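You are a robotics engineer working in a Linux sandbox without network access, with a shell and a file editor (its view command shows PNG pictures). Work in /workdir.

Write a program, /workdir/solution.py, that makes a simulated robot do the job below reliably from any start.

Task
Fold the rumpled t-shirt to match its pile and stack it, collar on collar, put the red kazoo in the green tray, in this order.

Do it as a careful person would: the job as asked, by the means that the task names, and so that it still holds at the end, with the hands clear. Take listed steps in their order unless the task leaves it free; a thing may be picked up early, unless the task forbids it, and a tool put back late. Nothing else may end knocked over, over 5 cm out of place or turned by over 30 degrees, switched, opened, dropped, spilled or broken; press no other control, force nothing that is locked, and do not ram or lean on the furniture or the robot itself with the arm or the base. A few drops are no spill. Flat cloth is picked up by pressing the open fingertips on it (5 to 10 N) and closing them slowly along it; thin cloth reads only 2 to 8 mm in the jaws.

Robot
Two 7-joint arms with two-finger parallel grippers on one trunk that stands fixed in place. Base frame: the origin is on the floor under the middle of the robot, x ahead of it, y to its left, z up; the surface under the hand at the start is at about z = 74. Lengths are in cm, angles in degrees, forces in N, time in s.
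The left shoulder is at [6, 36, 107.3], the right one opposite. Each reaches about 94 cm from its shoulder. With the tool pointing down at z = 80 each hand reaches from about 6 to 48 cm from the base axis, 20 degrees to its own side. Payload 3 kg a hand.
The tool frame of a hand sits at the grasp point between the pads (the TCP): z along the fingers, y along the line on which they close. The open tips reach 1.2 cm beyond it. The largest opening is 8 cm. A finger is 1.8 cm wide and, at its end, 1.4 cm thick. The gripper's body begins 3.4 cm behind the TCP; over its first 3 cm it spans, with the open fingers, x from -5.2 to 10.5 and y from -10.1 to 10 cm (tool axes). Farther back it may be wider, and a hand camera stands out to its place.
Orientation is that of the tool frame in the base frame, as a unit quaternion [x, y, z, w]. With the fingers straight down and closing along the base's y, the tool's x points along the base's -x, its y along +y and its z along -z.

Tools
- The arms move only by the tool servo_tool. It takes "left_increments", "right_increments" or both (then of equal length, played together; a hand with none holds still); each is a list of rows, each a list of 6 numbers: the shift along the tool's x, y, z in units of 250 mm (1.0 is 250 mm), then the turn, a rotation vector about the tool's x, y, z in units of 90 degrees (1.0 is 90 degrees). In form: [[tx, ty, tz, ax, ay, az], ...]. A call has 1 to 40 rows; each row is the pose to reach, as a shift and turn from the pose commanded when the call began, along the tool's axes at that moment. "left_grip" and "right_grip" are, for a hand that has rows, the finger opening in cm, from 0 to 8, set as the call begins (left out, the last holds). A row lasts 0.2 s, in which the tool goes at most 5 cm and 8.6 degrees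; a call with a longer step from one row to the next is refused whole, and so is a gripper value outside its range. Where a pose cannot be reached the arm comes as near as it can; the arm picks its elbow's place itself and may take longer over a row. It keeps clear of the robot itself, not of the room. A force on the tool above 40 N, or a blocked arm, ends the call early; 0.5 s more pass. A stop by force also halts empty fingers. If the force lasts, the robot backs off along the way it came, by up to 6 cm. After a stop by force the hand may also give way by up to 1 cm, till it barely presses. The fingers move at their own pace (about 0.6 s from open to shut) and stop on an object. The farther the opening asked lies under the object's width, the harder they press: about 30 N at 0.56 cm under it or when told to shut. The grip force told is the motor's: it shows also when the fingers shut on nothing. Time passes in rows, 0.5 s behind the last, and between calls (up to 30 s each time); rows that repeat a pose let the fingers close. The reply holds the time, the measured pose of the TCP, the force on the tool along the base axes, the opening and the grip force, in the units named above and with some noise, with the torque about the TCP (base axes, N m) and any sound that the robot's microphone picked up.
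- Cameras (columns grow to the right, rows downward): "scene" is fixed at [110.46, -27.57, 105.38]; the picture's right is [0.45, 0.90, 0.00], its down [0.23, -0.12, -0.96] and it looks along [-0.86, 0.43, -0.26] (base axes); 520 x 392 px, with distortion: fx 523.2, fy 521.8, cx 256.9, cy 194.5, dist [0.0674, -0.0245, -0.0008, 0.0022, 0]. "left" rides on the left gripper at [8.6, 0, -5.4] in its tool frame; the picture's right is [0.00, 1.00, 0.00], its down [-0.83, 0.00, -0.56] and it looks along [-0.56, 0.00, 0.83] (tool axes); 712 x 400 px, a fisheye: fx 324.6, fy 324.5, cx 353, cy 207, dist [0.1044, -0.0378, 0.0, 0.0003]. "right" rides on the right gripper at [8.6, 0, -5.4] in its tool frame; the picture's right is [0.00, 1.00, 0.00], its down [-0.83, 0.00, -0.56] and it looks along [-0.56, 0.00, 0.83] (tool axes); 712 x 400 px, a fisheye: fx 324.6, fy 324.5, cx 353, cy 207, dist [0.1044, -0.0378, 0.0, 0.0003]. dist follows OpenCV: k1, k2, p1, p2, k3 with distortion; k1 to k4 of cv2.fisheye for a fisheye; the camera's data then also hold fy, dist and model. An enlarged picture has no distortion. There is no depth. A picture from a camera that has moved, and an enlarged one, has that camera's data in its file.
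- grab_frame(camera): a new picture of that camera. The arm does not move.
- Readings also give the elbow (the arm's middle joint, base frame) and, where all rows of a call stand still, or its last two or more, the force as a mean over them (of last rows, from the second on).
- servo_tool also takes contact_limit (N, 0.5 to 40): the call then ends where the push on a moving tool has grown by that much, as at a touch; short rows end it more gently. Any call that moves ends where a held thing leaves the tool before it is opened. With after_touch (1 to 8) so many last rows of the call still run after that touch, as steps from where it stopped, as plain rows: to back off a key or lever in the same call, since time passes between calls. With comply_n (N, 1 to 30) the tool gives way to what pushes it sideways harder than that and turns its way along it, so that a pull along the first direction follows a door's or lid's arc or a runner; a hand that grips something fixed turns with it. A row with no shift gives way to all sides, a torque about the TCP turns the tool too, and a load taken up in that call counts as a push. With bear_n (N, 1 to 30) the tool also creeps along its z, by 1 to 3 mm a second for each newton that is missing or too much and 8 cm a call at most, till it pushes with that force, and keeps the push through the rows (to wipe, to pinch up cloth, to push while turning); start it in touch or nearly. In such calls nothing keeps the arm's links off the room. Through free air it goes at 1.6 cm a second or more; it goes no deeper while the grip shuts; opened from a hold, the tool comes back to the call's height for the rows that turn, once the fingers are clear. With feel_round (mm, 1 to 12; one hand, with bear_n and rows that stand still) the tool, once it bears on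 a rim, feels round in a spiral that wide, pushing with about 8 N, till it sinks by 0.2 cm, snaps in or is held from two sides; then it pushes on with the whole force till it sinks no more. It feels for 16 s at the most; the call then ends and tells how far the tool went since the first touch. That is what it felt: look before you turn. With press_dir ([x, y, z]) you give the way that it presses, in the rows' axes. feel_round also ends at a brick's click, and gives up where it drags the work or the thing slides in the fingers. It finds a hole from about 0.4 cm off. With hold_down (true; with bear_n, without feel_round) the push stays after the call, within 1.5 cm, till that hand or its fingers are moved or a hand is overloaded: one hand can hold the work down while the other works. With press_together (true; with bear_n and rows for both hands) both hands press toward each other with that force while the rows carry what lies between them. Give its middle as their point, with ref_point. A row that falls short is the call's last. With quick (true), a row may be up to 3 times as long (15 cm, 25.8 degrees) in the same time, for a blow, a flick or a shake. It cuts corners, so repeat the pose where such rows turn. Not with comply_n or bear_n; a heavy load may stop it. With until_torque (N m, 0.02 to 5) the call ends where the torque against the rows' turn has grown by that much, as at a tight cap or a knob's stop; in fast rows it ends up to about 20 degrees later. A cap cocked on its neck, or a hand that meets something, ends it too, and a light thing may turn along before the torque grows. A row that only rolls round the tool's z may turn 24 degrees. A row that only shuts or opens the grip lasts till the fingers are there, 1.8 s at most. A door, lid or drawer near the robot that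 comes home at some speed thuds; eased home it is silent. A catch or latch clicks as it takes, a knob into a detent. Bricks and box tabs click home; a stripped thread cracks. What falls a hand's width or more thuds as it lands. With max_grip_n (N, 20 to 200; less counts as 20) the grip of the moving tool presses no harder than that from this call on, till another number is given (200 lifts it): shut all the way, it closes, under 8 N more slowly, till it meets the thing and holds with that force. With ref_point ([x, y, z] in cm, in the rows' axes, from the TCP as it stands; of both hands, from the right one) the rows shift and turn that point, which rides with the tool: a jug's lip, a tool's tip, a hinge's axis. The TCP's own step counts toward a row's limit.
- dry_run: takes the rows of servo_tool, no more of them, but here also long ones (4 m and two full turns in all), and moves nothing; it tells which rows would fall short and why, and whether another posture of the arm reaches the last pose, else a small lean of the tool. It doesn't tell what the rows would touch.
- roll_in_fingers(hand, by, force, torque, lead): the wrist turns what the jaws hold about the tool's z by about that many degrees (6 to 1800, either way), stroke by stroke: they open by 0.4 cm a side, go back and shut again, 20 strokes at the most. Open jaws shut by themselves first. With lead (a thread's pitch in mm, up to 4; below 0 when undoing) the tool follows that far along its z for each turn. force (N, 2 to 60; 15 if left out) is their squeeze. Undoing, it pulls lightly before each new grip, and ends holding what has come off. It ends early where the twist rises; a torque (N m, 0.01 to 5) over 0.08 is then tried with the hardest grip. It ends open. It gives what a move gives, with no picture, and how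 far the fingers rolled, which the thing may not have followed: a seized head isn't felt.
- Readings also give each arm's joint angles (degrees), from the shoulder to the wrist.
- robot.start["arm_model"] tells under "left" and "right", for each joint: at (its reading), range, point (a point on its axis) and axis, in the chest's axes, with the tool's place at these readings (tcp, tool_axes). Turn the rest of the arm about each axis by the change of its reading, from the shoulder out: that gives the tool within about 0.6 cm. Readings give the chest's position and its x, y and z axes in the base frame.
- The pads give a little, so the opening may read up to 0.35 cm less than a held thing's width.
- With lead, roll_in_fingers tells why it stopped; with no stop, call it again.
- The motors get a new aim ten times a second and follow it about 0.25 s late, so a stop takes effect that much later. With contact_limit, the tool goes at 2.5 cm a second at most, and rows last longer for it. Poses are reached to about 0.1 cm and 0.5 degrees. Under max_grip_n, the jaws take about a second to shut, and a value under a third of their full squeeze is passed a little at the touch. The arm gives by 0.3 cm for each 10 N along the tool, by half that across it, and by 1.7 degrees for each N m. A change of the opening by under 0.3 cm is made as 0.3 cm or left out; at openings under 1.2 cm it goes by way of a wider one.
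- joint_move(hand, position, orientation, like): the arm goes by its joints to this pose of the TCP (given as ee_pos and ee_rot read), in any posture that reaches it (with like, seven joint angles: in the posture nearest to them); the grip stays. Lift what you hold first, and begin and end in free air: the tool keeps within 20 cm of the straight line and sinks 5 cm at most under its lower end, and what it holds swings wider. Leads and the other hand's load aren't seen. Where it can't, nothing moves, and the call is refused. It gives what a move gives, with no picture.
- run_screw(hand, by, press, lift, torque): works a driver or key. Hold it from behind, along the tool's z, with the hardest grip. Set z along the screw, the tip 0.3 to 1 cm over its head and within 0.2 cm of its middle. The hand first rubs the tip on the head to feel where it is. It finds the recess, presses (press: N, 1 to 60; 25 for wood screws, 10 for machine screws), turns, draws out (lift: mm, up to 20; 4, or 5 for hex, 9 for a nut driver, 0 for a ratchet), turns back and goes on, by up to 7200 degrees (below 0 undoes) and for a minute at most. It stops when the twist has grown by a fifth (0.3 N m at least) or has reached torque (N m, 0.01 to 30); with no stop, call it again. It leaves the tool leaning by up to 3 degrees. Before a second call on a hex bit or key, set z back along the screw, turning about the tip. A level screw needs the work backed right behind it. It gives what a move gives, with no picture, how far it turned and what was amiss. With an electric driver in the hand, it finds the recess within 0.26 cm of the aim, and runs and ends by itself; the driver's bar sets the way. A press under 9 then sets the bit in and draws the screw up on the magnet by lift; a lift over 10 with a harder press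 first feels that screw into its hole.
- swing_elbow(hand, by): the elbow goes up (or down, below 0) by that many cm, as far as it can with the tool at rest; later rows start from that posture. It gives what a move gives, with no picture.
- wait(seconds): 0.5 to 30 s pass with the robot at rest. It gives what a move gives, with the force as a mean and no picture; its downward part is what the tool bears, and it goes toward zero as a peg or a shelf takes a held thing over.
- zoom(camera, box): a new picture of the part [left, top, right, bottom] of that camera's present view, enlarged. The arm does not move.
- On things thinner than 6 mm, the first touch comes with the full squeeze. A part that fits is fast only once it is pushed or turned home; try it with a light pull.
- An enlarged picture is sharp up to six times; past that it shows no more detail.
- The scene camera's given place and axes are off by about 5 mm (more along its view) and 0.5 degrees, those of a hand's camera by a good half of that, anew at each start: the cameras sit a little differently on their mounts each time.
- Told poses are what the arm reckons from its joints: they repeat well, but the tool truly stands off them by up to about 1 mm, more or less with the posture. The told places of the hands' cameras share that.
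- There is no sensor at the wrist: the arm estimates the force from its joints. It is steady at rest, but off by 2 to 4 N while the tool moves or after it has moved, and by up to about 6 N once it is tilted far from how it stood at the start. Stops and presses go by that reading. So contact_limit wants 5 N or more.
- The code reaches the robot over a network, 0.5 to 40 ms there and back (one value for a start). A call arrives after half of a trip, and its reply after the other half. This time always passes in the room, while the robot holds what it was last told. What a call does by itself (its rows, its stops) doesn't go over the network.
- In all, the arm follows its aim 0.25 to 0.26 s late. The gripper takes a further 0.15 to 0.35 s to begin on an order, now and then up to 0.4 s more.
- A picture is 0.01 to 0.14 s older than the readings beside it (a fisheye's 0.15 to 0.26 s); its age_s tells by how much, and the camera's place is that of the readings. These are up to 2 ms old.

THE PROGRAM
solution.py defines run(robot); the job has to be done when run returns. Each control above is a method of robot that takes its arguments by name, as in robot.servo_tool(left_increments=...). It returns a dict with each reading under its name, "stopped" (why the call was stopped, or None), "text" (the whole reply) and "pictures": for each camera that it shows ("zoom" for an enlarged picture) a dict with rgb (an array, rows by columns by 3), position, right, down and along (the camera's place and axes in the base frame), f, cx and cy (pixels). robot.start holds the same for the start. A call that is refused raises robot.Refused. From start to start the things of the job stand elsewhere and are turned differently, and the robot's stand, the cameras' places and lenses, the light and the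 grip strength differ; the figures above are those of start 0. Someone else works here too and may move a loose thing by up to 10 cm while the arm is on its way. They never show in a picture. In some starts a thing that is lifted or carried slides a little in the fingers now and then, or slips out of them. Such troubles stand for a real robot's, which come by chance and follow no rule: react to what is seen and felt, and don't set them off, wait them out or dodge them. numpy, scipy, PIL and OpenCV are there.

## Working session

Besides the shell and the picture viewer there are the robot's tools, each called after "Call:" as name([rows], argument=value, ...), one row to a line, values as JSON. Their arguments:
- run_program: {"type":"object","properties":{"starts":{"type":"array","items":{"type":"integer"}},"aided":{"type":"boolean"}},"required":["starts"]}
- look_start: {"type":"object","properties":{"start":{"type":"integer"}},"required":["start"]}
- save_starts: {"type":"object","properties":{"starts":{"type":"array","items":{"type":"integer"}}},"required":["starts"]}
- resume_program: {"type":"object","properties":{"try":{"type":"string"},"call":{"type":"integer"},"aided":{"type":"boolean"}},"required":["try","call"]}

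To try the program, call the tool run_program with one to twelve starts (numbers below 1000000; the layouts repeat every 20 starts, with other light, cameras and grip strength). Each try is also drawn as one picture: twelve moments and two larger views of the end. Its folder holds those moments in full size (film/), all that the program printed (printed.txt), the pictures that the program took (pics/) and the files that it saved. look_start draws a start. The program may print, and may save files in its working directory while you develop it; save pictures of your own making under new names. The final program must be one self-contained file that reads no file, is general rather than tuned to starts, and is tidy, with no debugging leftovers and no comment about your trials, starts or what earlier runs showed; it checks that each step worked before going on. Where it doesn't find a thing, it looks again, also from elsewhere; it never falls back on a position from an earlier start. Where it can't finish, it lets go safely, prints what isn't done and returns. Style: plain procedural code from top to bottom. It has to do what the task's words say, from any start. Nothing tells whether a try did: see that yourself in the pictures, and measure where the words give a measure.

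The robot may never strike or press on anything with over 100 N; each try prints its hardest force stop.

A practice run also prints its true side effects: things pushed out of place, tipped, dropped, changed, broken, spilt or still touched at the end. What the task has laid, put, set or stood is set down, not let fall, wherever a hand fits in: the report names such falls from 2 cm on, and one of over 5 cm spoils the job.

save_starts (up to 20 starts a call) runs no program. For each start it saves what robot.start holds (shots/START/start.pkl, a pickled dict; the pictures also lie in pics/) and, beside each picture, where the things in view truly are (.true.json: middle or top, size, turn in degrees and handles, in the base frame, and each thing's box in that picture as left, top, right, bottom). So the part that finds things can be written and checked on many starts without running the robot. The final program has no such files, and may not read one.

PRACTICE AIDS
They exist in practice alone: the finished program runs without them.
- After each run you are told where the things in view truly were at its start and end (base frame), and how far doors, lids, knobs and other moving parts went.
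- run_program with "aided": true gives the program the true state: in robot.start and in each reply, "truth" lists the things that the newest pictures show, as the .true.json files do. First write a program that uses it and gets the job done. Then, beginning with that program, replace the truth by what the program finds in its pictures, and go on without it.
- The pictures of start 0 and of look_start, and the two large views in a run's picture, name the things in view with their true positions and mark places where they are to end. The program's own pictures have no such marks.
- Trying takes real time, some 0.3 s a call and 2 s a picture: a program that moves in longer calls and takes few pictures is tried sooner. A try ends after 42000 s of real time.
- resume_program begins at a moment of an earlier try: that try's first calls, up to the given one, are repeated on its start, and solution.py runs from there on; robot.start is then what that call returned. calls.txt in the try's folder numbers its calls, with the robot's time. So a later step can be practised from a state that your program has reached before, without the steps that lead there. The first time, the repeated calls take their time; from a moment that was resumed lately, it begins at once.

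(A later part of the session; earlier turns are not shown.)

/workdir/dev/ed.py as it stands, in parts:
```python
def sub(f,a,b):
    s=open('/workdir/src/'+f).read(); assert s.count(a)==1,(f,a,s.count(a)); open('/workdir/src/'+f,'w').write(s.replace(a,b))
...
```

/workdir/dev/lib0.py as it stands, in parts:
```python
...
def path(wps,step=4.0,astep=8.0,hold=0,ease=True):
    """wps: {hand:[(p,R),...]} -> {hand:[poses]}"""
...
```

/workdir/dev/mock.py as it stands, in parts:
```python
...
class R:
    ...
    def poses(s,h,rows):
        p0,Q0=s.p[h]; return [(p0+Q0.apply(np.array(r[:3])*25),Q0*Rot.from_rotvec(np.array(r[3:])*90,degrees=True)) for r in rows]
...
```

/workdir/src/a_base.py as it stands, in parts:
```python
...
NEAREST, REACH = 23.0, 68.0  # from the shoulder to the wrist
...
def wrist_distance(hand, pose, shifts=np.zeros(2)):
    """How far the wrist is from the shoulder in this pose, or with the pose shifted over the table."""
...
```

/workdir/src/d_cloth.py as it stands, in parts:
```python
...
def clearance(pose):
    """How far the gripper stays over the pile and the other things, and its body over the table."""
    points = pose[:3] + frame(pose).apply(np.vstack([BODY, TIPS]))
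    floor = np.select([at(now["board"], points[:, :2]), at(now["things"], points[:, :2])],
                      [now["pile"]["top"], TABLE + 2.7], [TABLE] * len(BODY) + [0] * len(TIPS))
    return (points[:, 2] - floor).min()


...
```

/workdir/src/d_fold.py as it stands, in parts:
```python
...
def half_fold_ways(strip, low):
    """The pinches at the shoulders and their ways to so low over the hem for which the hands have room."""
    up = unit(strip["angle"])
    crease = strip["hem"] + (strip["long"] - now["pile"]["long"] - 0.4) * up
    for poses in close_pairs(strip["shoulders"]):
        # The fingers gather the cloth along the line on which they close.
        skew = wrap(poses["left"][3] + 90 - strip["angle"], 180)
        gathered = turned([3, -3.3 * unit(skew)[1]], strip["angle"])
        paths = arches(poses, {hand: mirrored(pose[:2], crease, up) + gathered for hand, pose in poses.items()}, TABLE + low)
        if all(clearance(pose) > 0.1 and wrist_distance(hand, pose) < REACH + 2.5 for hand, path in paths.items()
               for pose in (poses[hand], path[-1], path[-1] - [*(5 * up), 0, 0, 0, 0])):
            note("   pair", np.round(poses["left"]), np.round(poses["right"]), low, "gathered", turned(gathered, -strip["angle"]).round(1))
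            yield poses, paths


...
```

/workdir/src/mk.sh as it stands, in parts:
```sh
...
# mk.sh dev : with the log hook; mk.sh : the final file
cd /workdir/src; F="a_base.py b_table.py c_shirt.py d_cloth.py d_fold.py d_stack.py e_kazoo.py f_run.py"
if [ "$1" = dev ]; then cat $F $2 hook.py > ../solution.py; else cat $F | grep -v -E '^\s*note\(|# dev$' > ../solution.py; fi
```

```bash
cd /workdir && cat src/e_kazoo.py src/f_run.py src/hook.py; cat dev/why.py dev/ed.py dev/plan.py; cat dev/mock.py
```

```text
# ---------------------------------------------------------------- the kazoo

def spot(picture, colour):
    """The box round the red kazoo or the green tray in a picture, or None."""
    found = things_of(from_above(picture, TABLE + 1.2), colour)
    return box(found[0]) if found else None


def see_kazoo_and_tray(near):
    """Look round their last place, then from elsewhere."""
    for shift, height in (([0, 0], 40), ([0, -12], 52), ([10, 10], 52), ([-6, 0], 54), ([16, -10], 54)):
        picture = look("left", near + shift, height)
        kazoo, tray = spot(picture, "red"), spot(picture, "green")
        if kazoo is not None and tray is not None:
            return kazoo, tray
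    raise Failed("the red kazoo and the green tray were not both found")


def inside(kazoo, tray):
    ends = turned(kazoo[0] + np.outer([-0.5, 0.5], kazoo[1] * unit(kazoo[3])) - tray[0], -tray[3])
    return bool((abs(ends) < np.array([tray[1], tray[2]]) / 2).all())


def grip_place(picture, kazoo):
    """The place near the kazoo's middle at which the open fingers keep farthest from its neighbours."""
    image = from_above(picture, TABLE + 1.8)
    others = np.any([np.zeros_like(now["table"])] + things_of(image, "blue") + things_of(image, "green"), 0)
    room = np.minimum(cv2.distanceTransform((~others).astype(np.uint8), cv2.DIST_L2, 5) * CELL, 0.6)
    fingers = np.array([[x, y] for x in (-0.9, 0, 0.9) for y in (-3.4, -2.7, -2, 2, 2.7, 3.4)])
    shifts = np.array(list(product(np.arange(-3, 3.1, 0.5), (-0.5, 0, 0.5))))
    scores = [at(room, kazoo[0] + turned(fingers + shift, kazoo[3])).mean() - 0.02 * length(shift) for shift in shifts]
    return shifts[np.argmax(scores)]


def pick_kazoo(kazoo):
    """Take the kazoo across its body, following it if it is moved; give its middle in the hand's axes, or None."""
    for _ in range(4):
        place, yaw = kazoo[0], easy_yaw("left", kazoo[0], kazoo[3])
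        travel({"left": pose_at("left", place, TABLE + 15, yaw)}, 4)
        picture = snap("left")
        kazoo = spot(picture, "red")
        if kazoo is None:
            return None
        if length(kazoo[0] - place) < 2 and abs(wrap(kazoo[3] - yaw, 180)) < 15:
            break
    else:
        return None
    yaw += wrap(kazoo[3] - yaw, 180)
    shift = grip_place(picture, (*kazoo[:3], yaw))
    low = pose_at("left", kazoo[0] + turned(shift, yaw), TABLE + 1.6, yaw)
    note("  kazoo", kazoo, shift)
    if move({"left": [low + [0, 0, 4.5, 0, 0, 0]]}, 3):
        move({"left": [low]}, 0.5, contact_limit=8)
    if now["left"][2] > TABLE + 5:
        return None
    move({"left": [now["left"]] * 2}, 1, grip=0, max_grip_n=25)
    if gap("left") > 1 and move({"left": [raised("left", 4.2)]}, 1.4) and gap("left") > 1:
        return np.array([-shift[0], 0])
    return None


def set_kazoo_down(held, tray):
    """Carry the kazoo low over the tray's rim and lower it along the tray until it rests on the floor."""
    for _ in range(3):
        yaw = now["left"][3] + wrap(tray[3] - now["left"][3], 180)
        if abs(yaw - middle_yaw("left", tray[0])) > 150:
            yaw = easy_yaw("left", tray[0], yaw)
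        above = pose_at("left", tray[0] - turned(held, yaw), TABLE + 5.9, yaw)
        if not move({"left": [above]}, 2.5) and gap("left") < 1:
            return
        move({"left": [above - [0, 0, 3.85, 0, 0, 0]]}, 0.4, contact_limit=6)
        if now["left"][2] < TABLE + 3.0 or gap("left") < 1:
            return
        move({"left": [raised("left", 3)]}, 1.5)
        tray = spot(look("right", tray[0] - [0, 26], 44), "green") or tray
        travel({"right": rest_pose("right")})
    move({"left": [raised("left", -5)]}, 0.4, contact_limit=6)


def put_kazoo_in_tray():
    near = GRID[now["things"]].mean(0)
    travel({"right": rest_pose("right")})
    for _ in range(7):
        kazoo, tray = see_kazoo_and_tray(near)
        near = (kazoo[0] + tray[0]) / 2
        if inside(kazoo, tray):
            return
        held = pick_kazoo(kazoo)
        if held is not None:
            set_kazoo_down(held, tray)
        move({"left": [now["left"], raised("left", 1.5), raised("left", 8)]}, [1, 1.5, 3.5], grip=4)
    raise Failed("the red kazoo could not be put in the green tray")


# ---------------------------------------------------------------- the job

def fold_and_stack():
    """Spread the shirt, fold it and stack it; begin again from the spreading if a step goes wrong."""
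    passes = iter(range(22))
    for _ in range(5):
        if on_pile():
            take_off_pile()
        toward = fold_sides(spread(passes))
        if toward is not None and fold_in_half(toward) and stack():
            return
        note("  AGAIN")
        put_down()
    raise Failed("the shirt could not be folded neatly onto its pile")


def run(robot):
    now.update(robot=robot, reply=robot.start)
    now.update({hand: measured(hand, 0) for hand in HANDS})
    to_do = ["fold the t-shirt and stack it on its pile", "put the red kazoo in the green tray"]
    try:
        find_pile(*survey())
        fold_and_stack()
        to_do.pop(0)
        put_kazoo_in_tray()
    except (Failed, robot.Refused) as error:
        print(f"Stopped: {error}. Not done: {'; '.join(to_do)}.")
        with suppress(robot.Refused):
            put_down()
    with suppress(Failed, robot.Refused):
        travel({hand: rest_pose(hand) for hand in HANDS})


# ======== development harness ========
import os, pickle, time, traceback
cv2.setNumThreads(1)
_log = []; LIMIT = 430
def print(*a, **k):
    if not _log: _log.append(open('log.txt', 'w'))
    _log[0].write(' '.join(str(x) for x in a) + '\n'); _log[0].flush()
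note = print
class Spy:
    def __init__(s, robot):
        s.r = robot; s.start = robot.start; s.Refused = robot.Refused; s.n = 0; s.t = 0; s.T = robot.start.get('truth'); s.cpu = time.process_time()
    def __getattr__(s, name):
        def call(**k):
            import sys
            f = sys._getframe(1); names = []
            while f and f.f_code.co_name != 'run': names.append(f.f_code.co_name); f = f.f_back
            t = time.time(); cpu = time.process_time() - s.cpu
            if s.t > LIMIT and name in ('zoom', 'grab_frame') and 'spread' in names: raise Failed('dev time limit')
            try: r = getattr(s.r, name)(**k)
            except s.Refused as e: print('  REFUSED', name, e); raise
            s.n += 1; s.cpu = time.process_time()
            s.t = r.get('time_s', s.t)
            who = '<'.join(n for n in names[:4] if n not in ('move', 'snap', 'travel', 'reachable'))
            if name == 'dry_run':
                if 'short' in r['text']: print(f'[{s.n}] DRY {who}', r['text'][:260].replace('\n', ' '))
                return r
            if r.get('pictures') and name in ('grab_frame', 'zoom'):
                s.T = r.get('truth'); pic = next(iter(r['pictures'].values()))
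                pickle.dump((pic, s.T, {h: now[h] for h in HANDS}), open(f'p{s.n:03d}_{names[1] if len(names)>1 else ""}.pkl', 'wb'))
                T = [x for x in s.T or [] if x['name'] == 'orange t-shirt']
                print(f'[{s.n}] PIC {who} cpu {cpu:.1f}', {k: v for k, v in T[0].items() if k not in ('name',)} if T else '', 'PILE', [(t['centre'], t['yaw']) for t in s.T or [] if t['name'].startswith('folded') and t['centre'][2] > 76.5])
            else:
                out = []
                for h in HANDS:
                    if h + '_increments' in k:
                        rows = k[h + '_increments']; e = np.array(r[h + '_ee_pos']) - (now[h][:3] + frame(now[h]).apply(np.array(rows[-1][:3]) * 25))
                        out.append(f"{h[0]}{np.round(r[h+'_ee_pos'],1).tolist()} e{np.round(e,1).tolist()} F{r[h+'_ft_force']} g{r[h+'_finger_gap']}/{r[h+'_finger_force']} J{np.round(r[h+'_joint angles']).astype(int).tolist()} E{np.round(r.get(h+'_elbow',0)).astype(int).tolist()}".replace(', ', ','))
                if name == 'joint_move': h = k['hand']; out = []; print('  JOINT', h, np.round(k['position'], 1), r[h + '_ee_pos'], np.round(r[h + '_joint angles']), r.get(h + '_elbow'))
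                extra = [l for l in r['text'].split('\n') if l and 'joints allow' not in l and not l.startswith(('left_', 'right_', 'time_s', 'chest'))]
                print(f"[{s.n}] t{r['time_s']} n{len(rows) if out else 0} real{time.time()-t:.0f} cpu{cpu:.1f} {who}", ' '.join(out), extra or '', 'STOP' if r['stopped'] else '')
            return r
        return call
_run = run
def run(robot):
    now['id'] = int(os.getcwd().split('start')[-1].split('_')[0])
    try: _run(Spy(robot))
    except Exception: print(traceback.format_exc())
import pickle,sys,numpy as np,cv2
for f in 'a_base b_table c_shirt d_cloth d_fold d_stack'.split(): exec(open(f'/workdir/src/{f}.py').read())
S=pickle.load(open('/workdir/dev/states.pkl','rb'))
for s in (3,6,13,19,7,9):
  for ang,h0 in ((-78,[50,12]),(100,[58,-22])):
    now.update(S[s]); note_room(); msgs=[]; note=lambda *a:msgs.append(a)
    choose=lambda o,w:None; put_down=lambda:0
    shift_strip(dict(hem=np.array(h0,float),angle=ang,long=42)); _,hem,a2,_e=msgs[0]; up=unit(a2)
    sh=list(hem+turned(STRIP[:2,::-1]+[0.6,0],a2)); crease=hem+(42-now['pile']['long']-0.4)*up; out=[]
    for poses in list(close_pairs(sh))[:2]:
        skew=wrap(poses['left'][3]+90-a2,180); g=turned([3,-3.3*unit(skew)[1]],a2)
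        P=arches(poses,{h:mirrored(p[:2],crease,up)+g for h,p in poses.items()},TABLE+3.4)
        out.append([(h[0],[round(clearance(p),1) for p in (poses[h],P[h][-1],P[h][-1]-[*(5*up),0,0,0,0])],[round(wrist_distance(h,p)) for p in (poses[h],P[h][-1],P[h][-1]-[*(5*up),0,0,0,0])]) for h in HANDS])
    print(s,hem.round(),a2,str(out).replace('np.float64',''))
def sub(f,a,b):
    s=open('/workdir/src/'+f).read(); assert s.count(a)==1,(f,a,s.count(a)); open('/workdir/src/'+f,'w').write(s.replace(a,b))
def between(f,a,b,new):
    s=open('/workdir/src/'+f).read(); i=s.index(a); j=s.index(b,i) if b else len(s); open('/workdir/src/'+f,'w').write(s[:i]+new+s[j:])
import pickle,sys,time,numpy as np,cv2
for f in 'a_base b_table c_shirt d_cloth d_fold d_stack'.split(): exec(open(f'/workdir/src/{f}.py').read())
note=lambda *a:None
reachable=lambda p:True
S=pickle.load(open('/workdir/dev/states.pkl','rb')); ims=[]
rng=np.random.default_rng(0)
for s in map(int,sys.argv[1].split(',')) if len(sys.argv)>1 else range(20):
    now.update(S[s]); note_room(); out=f'{s:2d}'
    for sleeve_hand in HANDS:
        for trailing in (1,-1):
            hem_hand = HANDS[sleeve_hand == "left"]
            held = np.array([HEM + [-1.5, 1.5], CUFF - [2.1, 0.2]]); along = unit(heading(held[1] - held[0]))
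            axes = np.array([across(along), along * SIDE[sleeve_hand]]).T
            cloth = (np.vstack([OUTLINE, PATTERN[0][0][::3], lattice(5, 35, 19)[:, ::-1]]) - held.mean(0)) @ axes
            others = (held * [-1, 1] - held.mean(0)) @ axes
            costs=[]; msgs=[]; note=lambda *a:costs.append(a[0].split()[-1]) if "lay" in a[0] else msgs.append(a)
            t=time.time(); plan = plan_lay(cloth, zip((hem_hand, sleeve_hand), others), length(held[1] - held[0]) / 2, trailing,(STRIP - held.mean(0)) @ axes); t=time.time()-t
            W=lambda p:plan['middle']+turned((np.asarray(p,float)-held.mean(0))@axes*[trailing,1],plan['angle'])
            ang=heading(W([0,1])-W([0,0])); ok=0
            for k in range(8):
                d=rng.normal(0,1.3,2); 
                ok+=plan_half_fold(dict(hem=W([0,0])+d,angle=ang,long=42,shoulders=list(W(STRIP[:2])+d)),(3.4,4.1)) is not None
            if ok<3 and len(sys.argv)>2:
                msgs.clear(); plan_half_fold(dict(hem=W([0,0]),angle=ang,long=42,shoulders=list(W(STRIP[:2])))); print(s,sleeve_hand,trailing,W([0,0]).round(),round(ang)); [print(*m) for m in msgs]
            sh=''
            if ok<8:
                st=dict(hem=W([0,0]),angle=ang,long=42); msgs.clear(); choose=lambda o,w:msgs.append(all(o.values())); put_down=lambda:0; shift_strip(st); _,hem,a2,_e=msgs[0]; k2=0
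                for k in range(8):
                    d=rng.normal(0,1.0,2); k2+=plan_half_fold(dict(hem=hem+d,angle=a2,long=42,shoulders=list(hem+d+turned(STRIP[:2,::-1],a2))),(3.4,4.1)) is not None
                sh=f'>{a2:.0f}:{k2}'+('' if msgs[1] else '!')
            far=max(length(W(p*[k,1])-SHOULDER[h][:2]) for k in (1,-1) for h,p in zip((hem_hand,sleeve_hand),held))
            out+=f" | {sleeve_hand[0]}{trailing:+d} c{float(costs[0]):4.0f} a{ang:4.0f} ok{ok}{sh:8s} far{far:3.0f} rm{at(now['room'],W(OUTLINE)).min():4.1f} in{at(now['inside'],W(OUTLINE)).min():4.1f}"
            im=np.zeros(GRID.shape[:2]+(3,),np.uint8); im[now['table']]=110; im[now['board']]=(0,200,200); im[now['things']]=(0,160,0); im[polygon(W(OUTLINE))]=(30,100,220)
            ims.append(cv2.resize(im[::-1,::-1],(205,112),interpolation=cv2.INTER_AREA))
    print(out)
print(t)
while len(ims)%8: ims.append(ims[0]*0)
cv2.imwrite('/workdir/dev/t.png',np.vstack([np.hstack(ims[k:k+8]) for k in range(0,len(ims),8)]))
"""Origami mock: checks row limits, reach and geometry; renders pictures from a table map."""
import glob,sys,os,pickle,json,numpy as np,cv2
from scipy.spatial.transform import Rotation as Rot
n=int(sys.argv[1]); seed=int(sys.argv[2]) if len(sys.argv)>2 else n
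PSLIP=float(sys.argv[3]) if len(sys.argv)>3 else 0
d=f'/tmp/mock_start{n}'; os.system(f'rm -rf {d}'); os.makedirs(d); os.chdir(d)
G={}; exec(open('/workdir/solution.py').read(),G)
turned,unit,across,heading,length=[G[k] for k in 'turned unit across heading length'.split()]
rng=np.random.default_rng(seed)
K=10; X0=np.array([0.,-120.]); SH=(1200,2000)
def cells(p): return np.round((np.asarray(p)-X0)[...,::-1]*K).astype(np.int32)
# material
uv=np.stack(np.meshgrid(np.arange(-25,25,0.07),np.arange(0,42,0.07),indexing='ij'),-1).reshape(-1,2)
def tex(front):
    im=np.zeros((440,520,3),np.uint8); c=lambda p:np.round((np.asarray(p,float)+[26,1])*10).astype(np.int32)
    cv2.fillPoly(im,[c(G['OUTLINE'])],(165,80,22))
    for l in G['SEAMS']:
        for k in (1,-1): cv2.polylines(im,[c(np.array(l)*[k,1])],False,(130,60,16),2)
    if front:
        cv2.circle(im,tuple(c(G['PRINT']).tolist()),36,(45,22,12),-1); cv2.circle(im,tuple(c(G['PRINT']).tolist()),11,(200,190,180),-1)
        cv2.rectangle(im,tuple(c([-4.7,22.8]).tolist()),tuple(c([4.7,25.2]).tolist()),(80,38,14),-1)
    return im
TF,TB=tex(1),tex(0); ij=np.round((uv+[26,1])*10).astype(int); keep=TF[ij[:,1],ij[:,0],0]>0; uv,ij=uv[keep],ij[keep]
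CF,CB=TF[ij[:,1],ij[:,0]],TB[ij[:,1],ij[:,0]]
def rect(c,a,l,w): return c+turned(np.array([[1,1],[1,-1],[-1,-1],[-1,1]])*[l/2,w/2],a)
class R:
    class Refused(Exception): pass
    def __init__(s):
        s.start=pickle.load(open(f'/workdir/shots/{n}/start.pkl','rb')); s.t=0; s.npic=0
        T={t['name']:t for t in sorted(sum([pickle.load(open(f,'rb'))[1] for f in glob.glob(f'/workdir/runs/007_start{n}/p00*')],[]),key=lambda t:t.get('centre',[0,0,0])[2])}
        s.T=T; s.p={h:(np.array(s.start[h+'_ee_pos']),Rot.from_quat(s.start[h+'_ee_rot'])) for h in ('left','right')}
        s.gap={h:8 for h in s.p}; s.held={}; s.track={h:[] for h in s.p}
        p0=pickle.load(open(glob.glob(f'/workdir/runs/007_start{n}/p002*')[0],'rb'))[0]
        s.table=cv2.boxPoints(cv2.minAreaRect(np.float32(G['GRID'][G['table_top'](p0,G['from_above'](p0,74))])))
        s.front=np.full(len(uv),rng.random()<.5); s.xy=turned((uv-[0,21])*[-1 if s.front[0] else 1,1]*[-1,1],rng.uniform(0,360)); s.layer=np.zeros(len(uv))
        for k in range(2): s.fold(s.xy.mean(0),unit(rng.uniform(0,360)))
        s.xy+=np.array(T['orange t-shirt']['centre'][:2])-s.xy.mean(0); s.onpile=False
    def fold(s,o,nrm):
        m=(s.xy-o)@nrm<0; s.xy[m]-=2*np.outer((s.xy[m]-o)@nrm,nrm); s.front[m]^=True; s.layer[m]=2*s.layer.max()+1-s.layer[m]
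    def rep(s):
        r=dict(stopped=s.stop,text='',time_s=round(s.t,1),pictures={})
        for h,(p,Q) in s.p.items(): r.update({h+'_ee_pos':p.tolist(),h+'_ee_rot':Q.as_quat().tolist(),h+'_ft_force':[0,0,8],h+'_finger_gap':s.gap[h],h+'_finger_force':1,h+'_joint angles':[0]*7})
        return r
    stop=None
    def poses(s,h,rows):
        p0,Q0=s.p[h]; return [(p0+Q0.apply(np.array(r[:3])*25),Q0*Rot.from_rotvec(np.array(r[3:])*90,degrees=True)) for r in rows]
    def far(s,h,b):
        f=b[1].apply([0,0,1]); return G['wrist_distance'](h,np.array([*b[0],0,*(unit(heading(f))*np.degrees(np.arccos(np.clip(-f[2],-1,1))))]))
    def dry_run(s,**k):
        assert len({len(v) for v in k.values()})==1
        ok=all(s.far(h,b)<71 for h in s.p if h+'_increments' in k for b in s.poses(h,k[h+'_increments']))
        return {'text':'every row is in reach' if ok else 'would fall short'}
    def servo_tool(s,**k):
        s.stop=None; hs=[h for h in s.p if h+'_increments' in k]; P={h:s.poses(h,k[h+'_increments']) for h in hs}
        assert len({len(v) for v in P.values()})==1 and len(P[hs[0]])<=40
        rel={}
        for h in hs:
            g=k.get(h+'_grip')
            if g is None: continue
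            assert 0<=g<=8
            p=s.p[h][0]
            if g>0:
                if h in s.held: rel[h]=s.held.pop(h)
                s.gap[h]=g
            elif s.gap[h]>1:
                dd=length(s.xy-p[:2]); kz=s.T['red kazoo']
                if length(np.array(kz['centre'][:2])-p[:2])<2: s.held[h]='kazoo'; s.gap[h]=2.2; s.kyaw=kz['yaw']-heading(s.p[h][1].apply([1,0,0]))
                elif dd.min()<0.5 and p[2]<82: c=np.flatnonzero(dd<0.5); s.held[h]=c[s.layer[c].argmin()]; s.gap[h]=0.3; s.track[h]=[p]
                else: s.gap[h]=0; print('MISS',h,p)
        if rel: s.release(rel)
        for i in range(len(P[hs[0]])):
            for h in hs:
                a,b=s.p[h],P[h][i]; m=3 if k.get('quick') else 1
                assert np.linalg.norm(b[0]-a[0])<=5*m and np.degrees((a[1].inv()*b[1]).magnitude())<=8.6*m,(a,b)
                if s.far(h,b)>70.5: print('   FAR',h,b[0].round(),round(s.far(h,b)))
                s.p[h]=b; s.track[h].append(b[0])
                if h in s.held and rng.random()<PSLIP: print('SLIP'); s.release({h:s.held.pop(h)}); s.gap[h]=0; s.stop='slip'
            s.t+=0.2
            D=length(s.p['left'][0]-s.p['right'][0])
            if D<12: print('   CLOSE',round(D))
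            if len(s.held)==2 and 'contact_limit' in k and D>length(uv[s.held['left']]-uv[s.held['right']])+1: s.stop='touch'
            if s.stop: break
        s.t+=0.5
        return s.rep()
    def release(s,rel):
        h=next(iter(rel))
        if isinstance(rel[h],str):
            s.T['red kazoo']['centre'][:2]=s.p[h][0][:2]; s.T['red kazoo']['yaw']=s.kyaw+heading(s.p[h][1].apply([1,0,0])); print('kazoo at',s.p[h][0].round(1),round(s.T['red kazoo']['yaw']%180),'tray',s.T['green tray']); return
        tr={h:np.array(s.track[h]) for h in rel}; top=tr[h][:,2].max(); a=np.mean([t[0,:2] for t in tr.values()],0); b=np.mean([t[-1,:2] for t in tr.values()],0)
        if len(rel)==2 and top<77.2 and length(b-a)>0.5:
            l0,l1=(tr['left'][k,:2]-tr['right'][k,:2] for k in (0,-1)); s.xy=b+turned(s.xy-a,heading(l1)-heading(l0)); print('SHIFT',a.round(1),b.round(1),round(heading(l1)-heading(l0))); return
        if len(rel)==1 and top<74+24:
            t=tr[h][:,:2]; ang=heading(t[0]-s.xy.mean(0)); a0=ang; w=t[0]-18*unit(ang)
            for p,q in zip(t[:-1],t[1:]):
                for k in np.linspace(0,1,8): x=p+(q-p)*k; ang=heading(x-w); w=x-18*unit(ang)
            s.xy=t[-1]+turned(s.xy-t[0],ang-a0); c=s.T['folded orange t-shirt']['centre'][:2]; s.onpile=length(s.xy.mean(0)-c)<12
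            print('DRAG',s.onpile,s.xy.mean(0).round(1),c); return
        if top<74+24:
            if length(b-a)>3 and len(rel)==2:
                ln=tr['left'][0,:2]-tr['right'][0,:2]; nn=unit(heading(b-a)) if length(ln)>22 else across(unit(heading(ln)))*np.sign(across(ln)@(b-a))
                s.fold((a+b)/2+(0.75 if length(ln)>22 else 1.3)*nn,nn)
            print('FOLD',a.round(1),b.round(1)); return
        trail=unit(heading(np.mean([t[np.flatnonzero(t[:,2]>top-1)[-1],:2] for t in tr.values()],0)-b))
        if len(rel)==2:
            m=(uv[rel['left']]+uv[rel['right']])/2; e=unit(heading(uv[rel['left']]-uv[rel['right']])); f=across(e)*np.sign((uv.mean(0)-m)@across(e))
            E=unit(heading(tr['left'][-1]-tr['right'][-1])); F=across(E)*np.sign(trail@across(E))
            s.xy=b+np.outer((uv-m)@e,E)+np.outer((uv-m)@f,F); s.layer[:]=0
            # back up when the map keeps handedness (as the template's own axes)
            s.front[:]=((across(e)@f)*(across(E)@F)<0); print('LAID',uv[rel['left']].round(),uv[rel['right']].round(),'front',s.front[0],s.xy.mean(0).round())
            if length(uv[rel['left']]-uv[rel['right']])>40 or rng.random()<0.0: s.fold(b+3*F,F)
        else:
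            e=unit(heading(s.xy.mean(0)-s.xy[rel[h]])); loc=turned(s.xy-s.xy[rel[h]],-heading(e))
            turn=abs(G['wrap'](s.yaws(h)[0])) if 0 else 0
            if not s.onpile: loc[:,1]*=-1; s.front^=True; s.layer=s.layer.max()-s.layer
            s.xy=b+turned(loc,heading(trail)); s.onpile=tr[h][-1,2]>80 and length(s.xy.mean(0)-s.T['folded orange t-shirt']['centre'][:2])<12
            print('SET',s.onpile,(s.xy.min(0)+s.xy.max(0))/2,s.T['folded orange t-shirt']['centre'])
    def drawn(s):
        xy=s.xy; h=[h for h in s.held if not isinstance(s.held[h],str)]
        if len(h)==1 and s.p[h[0]][0][2]<90 and max(p[2] for p in s.track[h[0]])>110:
            t=np.array(s.track[h[0]]); e=unit(heading(t[t[:,2].argmax(),:2]-t[-1,:2])); m=uv[s.held[h[0]]]
            f=unit(heading(uv.mean(0)-m)); s.xy=xy=t[-1,:2]+np.outer(length(uv-m)*0.88,e)+np.outer((uv-m)@across(f)*0.3,across(e))
        return xy
    def render(s,pic):
        H,W=pic['rgb'].shape[:2]; u,v=np.meshgrid((np.arange(W)-pic['cx'])/pic['f'],(np.arange(H)-pic['cy'])/pic['f'])
        if pic.get('model')=='fisheye':
            r=np.hypot(u,v)+1e-9; th=np.linspace(0,1.3,500); a=np.interp(r,th*np.polyval([*pic['dist'][::-1],1],th**2),th); u,v=u*np.tan(a)/r,v*np.tan(a)/r
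        ray=u[...,None]*pic['right']+v[...,None]*pic['down']+np.array(pic['along'])
        out=np.zeros((H,W,3),np.uint8)+np.uint8([120,80,50])
        def plane(z,im):
            t=(z-pic['position'][2])/np.minimum(ray[...,2],-1e-3); m=((pic['position'][:2]+ray[...,:2]*t[...,None]-X0)[...,::-1]*K).astype(np.float32)
            w=cv2.remap(im,m,None,cv2.INTER_NEAREST); out[w.any(-1)]=w[w.any(-1)]
        def new(): return np.zeros(SH+(3,),np.uint8)
        im=new(); cv2.fillPoly(im,[cells(s.table)],(125,125,125)); P=s.T['folded orange t-shirt']; pc=np.array(P['centre'][:2]); pa=P['yaw']+90
        cv2.fillPoly(im,[cells(rect(pc,pa,24,21))],(150,120,75)); plane(74,im)
        def shirt(z):
            im=new(); xy=s.drawn(); o=np.argsort(s.layer,kind='stable'); c=np.clip(cells(xy[o]),0,[1999,1199]); im[c[:,1],c[:,0]]=np.where(s.front[o,None],CF[o],CB[o])
            e=~im.any(-1); im[e]=cv2.morphologyEx(im,cv2.MORPH_CLOSE,np.ones((3,3),np.uint8))[e]; plane(z,im)
        if not s.onpile: shirt(74.4)
        im=new()
        for name,col in (('green tray',(40,130,60)),('blue kazoo',(30,60,170)),('red kazoo',(170,30,30))):
            if name not in s.T: continue
            t=s.T[name]
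            if 'kazoo' in s.held.values() and name=='red kazoo': continue
            cv2.fillPoly(im,[cells(rect(np.array(t.get('centre',t.get('top'))[:2]),t['yaw'],*t['size'][:2]))],col)
        plane(75.2,im)
        im=new(); m=(abs(uv[:,0])<9.4)&(uv[:,1]>19); c=cells(pc+turned((uv[m]-[0,30.2])[:,::-1],pa)); im[c[:,1],c[:,0]]=CF[m]; plane(78.9,cv2.morphologyEx(im,cv2.MORPH_CLOSE,np.ones((3,3),np.uint8)))
        if s.onpile: shirt(80.7)
        s.npic+=1; cv2.imwrite(f'm{s.npic:02d}.png',out[...,::-1])
        return np.clip(cv2.GaussianBlur(out,(0,0),0.6)+rng.normal(0,1.5,out.shape),0,255).astype(np.uint8)
    def cam(s,camera):
        pic=dict(s.start['pictures'][camera]); p,Q=s.p[camera]
        pic.update(position=p+Q.apply([8.6,0,-5.4]),right=Q.apply([0,1,0]),down=Q.apply([-.829,0,-.559]),along=Q.apply([-.559,0,.829])); return pic
    def grab_frame(s,camera):
        pic=s.cam(camera); pic['rgb']=s.render(pic); r=s.rep(); r['pictures']={camera:pic}; return r
    def zoom(s,camera,box):
        assert box[2]>box[0]+5 and box[3]>box[1]+5,box
        pic=s.cam(camera); b=np.array(box,float); c=((b[:2]+b[2:])/2-[pic['cx'],pic['cy']])/pic['f']; half=(b[2:]-b[:2])/2/pic['f']
        a=np.linalg.norm(c)+1e-9; al=np.sin(a)*(c[0]*pic['right']+c[1]*pic['down'])/a+np.cos(a)*pic['along']; dn=np.cross(al,pic['right']); dn/=np.linalg.norm(dn)
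        f=min(356/np.tan(half[0]),300/np.tan(half[1])); W,H=(2*f*np.tan(half)).astype(int)
        pic=dict(position=pic['position'],along=al,down=dn,right=np.cross(dn,al),f=f,cx=W/2,cy=H/2,rgb=np.zeros((H,W,3)))
        pic['rgb']=s.render(pic); r=s.rep(); r['pictures']={'zoom':pic}; return r
    def joint_move(s,hand,position,orientation,like): s.p[hand]=(np.array(position),Rot.from_quat(orientation)); print('JOINT MOVE'); return s.rep()
    def wait(s,seconds): s.t+=seconds; return s.rep()
r=R(); G['run'](r); print('T',round(r.t,1),'pics',r.npic)
if os.path.exists('log.txt'): os.system("grep -v '^\\[' log.txt | cut -c1-250")
```

```bash
cd /workdir && python3 - <<'E'
exec(open('dev/ed.py').read())
sub('d_fold.py','''        if all(clearance(pose) > 0.1 and wrist_distance(hand, pose) < REACH + 2.5 for hand, path in paths.items()
               for pose in (poses[hand], path[-1], path[-1] - [*(5 * up), 0, 0, 0, 0])):
''','''        stops = [(hand, pose) for hand, path in paths.items() for pose in (poses[hand], path[-1])]
        strokes = [path[-1] - [*(5 * up), 0, 0, 0, 0] for path in paths.values()]
        if (max(wrist_distance(*stop) for stop in stops) < REACH + 2.5
                and min(map(clearance, [pose for _, pose in stops] + strokes)) > 0.1):
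''')
E
(time python3 dev/plan.py 3,6,7,9,13,19) 2>&1 | cut -c1-260
```

```text
 3 | l+1 c  42 a  72 ok1>26:8    far 79 rm 2.0 in 0.8 | l-1 c  21 a 108 ok4>26:8    far 75 rm 2.6 in 1.8 | r+1 c  31 a -72 ok1>-154:5  far 78 rm 2.8 in 0.8 | r-1 c  26 a -84 ok0>-154:5  far 79 rm 3.2 in 1.8
 6 | l+1 c  78 a  88 ok1>26:8    far 78 rm 2.0 in-0.6 | l-1 c  31 a 108 ok0>26:8    far 75 rm 1.7 in 2.0 | r+1 c  45 a -72 ok0>-154:7  far 77 rm 1.6 in 1.0 | r-1 c  43 a -76 ok0>-154:8  far 79 rm 2.5 in 2.4
 7 | l+1 c  58 a  96 ok2>34:8    far 77 rm 0.6 in 1.4 | l-1 c  24 a 140 ok0>34:8    far 78 rm 4.6 in 9.4 | r+1 c  50 a -72 ok0>-146:7  far 77 rm 2.6 in 9.2 | r-1 c  48 a -92 ok8         far 81 rm 3.9 in13.6
 9 | l+1 c  50 a  80 ok5>26:8    far 76 rm 0.6 in 7.6 | l-1 c  31 a 116 ok4>26:8    far 80 rm 4.8 in15.4 | r+1 c  52 a -72 ok0>-154:8  far 78 rm 0.8 in11.2 | r-1 c  35 a-100 ok7>-154:7  far 79 rm 1.8 in14.2
13 | l+1 c  78 a  96 ok8         far 80 rm 2.4 in-1.4 | l-1 c  31 a 116 ok3>26:8    far 77 rm 2.1 in 3.6 | r+1 c  42 a -64 ok0>-146:6  far 77 rm 3.0 in 1.6 | r-1 c  35 a -76 ok0>-146:7  far 75 rm 1.6 in 2.2
19 | l+1 c  76 a 104 ok1>26:8    far 78 rm 2.2 in-0.2 | l-1 c  36 a 108 ok1>26:8    far 79 rm 2.3 in 3.4 | r+1 c  40 a -72 ok0>-138:6  far 74 rm 2.4 in 1.2 | r-1 c  31 a -76 ok1>-138:7  far 77 rm 2.4 in 4.0
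1.2550177574157715

real	1m22.224s
user	1m15.057s
sys	0m3.134s
```

```bash
cd /workdir && python3 dev/why.py
```

```text
3 [74.  7.] -154.0 [[('l', [(1.4), (3.5), (3.5)], [38, 57, 61]), ('r', [(-3.1), (3.5), (3.5)], [32, 67, 72])], [('l', [(1.4), (3.5), (3.5)], [38, 56, 60]), ('r', [(-3.1), (3.5), (3.5)], [33, 68, 73])]]
3 [ 37. -14.] 26.0 [[('l', [(1.4), (3.5), (3.5)], [59, 39, 38]), ('r', [(1.4), (-1.0), (3.5)], [67, 32, 27])], [('l', [(1.4), (3.5), (3.5)], [58, 39, 38]), ('r', [(1.4), (-1.0), (3.5)], [68, 33, 28])]]
6 [74.  6.] -154.0 [[('l', [(1.4), (3.5), (3.5)], [39, 58, 62]), ('r', [(1.4), (3.5), (3.5)], [32, 67, 72])], [('l', [(1.4), (3.5), (3.5)], [39, 57, 61]), ('r', [(1.4), (3.4), (3.4)], [33, 68, 73])]]
6 [ 37. -12.] 26.0 [[('l', [(1.4), (3.5), (3.5)], [58, 37, 37]), ('r', [(1.4), (3.5), (3.5)], [68, 31, 27])], [('l', [(1.4), (3.5), (3.5)], [58, 38, 37]), ('r', [(1.4), (3.5), (3.5)], [69, 32, 28])]]
13 [74. -1.] -146.0 [[('l', [(1.4), (3.5), (3.5)], [49, 60, 63]), ('r', [(1.4), (3.5), (3.5)], [33, 66, 71])], [('l', [(1.4), (3.5), (3.5)], [49, 61, 63]), ('r', [(1.4), (3.5), (3.5)], [33, 66, 71])]]
13 [ 39. -16.] 26.0 [[('l', [(1.4), (3.5), (3.5)], [61, 42, 41]), ('r', [(1.4), (3.5), (3.5)], [68, 32, 27])], [('l', [(1.4), (3.5), (3.5)], [60, 42, 41]), ('r', [(1.4), (3.5), (3.5)], [69, 33, 28])]]
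19 [71.  5.] -138.0 [[('l', [(1.4), (0.8), (0.8)], [48, 55, 57]), ('r', [(1.4), (3.5), (3.5)], [36, 67, 72])], [('l', [(1.4), (0.8), (3.5)], [49, 56, 58]), ('r', [(1.4), (3.5), (3.5)], [34, 66, 71])]]
19 [ 39. -16.] 26.0 [[('l', [(1.4), (3.5), (3.5)], [61, 42, 41]), ('r', [(1.4), (3.5), (3.5)], [68, 32, 27])], [('l', [(1.4), (3.5), (3.5)], [60, 42, 41]), ('r', [(1.4), (3.5), (3.5)], [69, 33, 29])]]
7 [70.  3.] -146.0 [[('l', [(1.4), (3.5), (3.5)], [44, 55, 58]), ('r', [(1.4), (3.5), (3.5)], [30, 63, 68])], [('l', [(1.4), (3.5), (3.5)], [44, 55, 58]), ('r', [(1.4), (3.5), (3.5)], [30, 63, 68])]]
7 [ 37. -18.] 34.0 [[('l', [(1.1), (3.5), (3.5)], [55, 41, 41]), ('r', [(1.4), (3.5), (3.5)], [66, 31, 27])], [('l', [(1.1), (3.5), (3.5)], [56, 41, 41]), ('r', [(1.4), (3.5), (3.5)], [66, 31, 26])]]
9 [67. 10.] -154.0 [[('l', [(1.4), (3.5), (3.5)], [32, 50, 54]), ('r', [(1.4), (3.5), (3.5)], [28, 61, 66])], [('l', [(1.4), (3.5), (3.5)], [32, 49, 52]), ('r', [(1.4), (3.5), (3.5)], [28, 62, 67])]]
9 [33. -5.] 26.0 [[('l', [(1.4), (0.8), (3.5)], [53, 30, 29]), ('r', [(1.4), (3.5), (3.5)], [67, 32, 27])], [('l', [(1.4), (0.8), (3.5)], [52, 30, 29]), ('r', [(1.4), (3.5), (3.5)], [68, 33, 28])]]
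```

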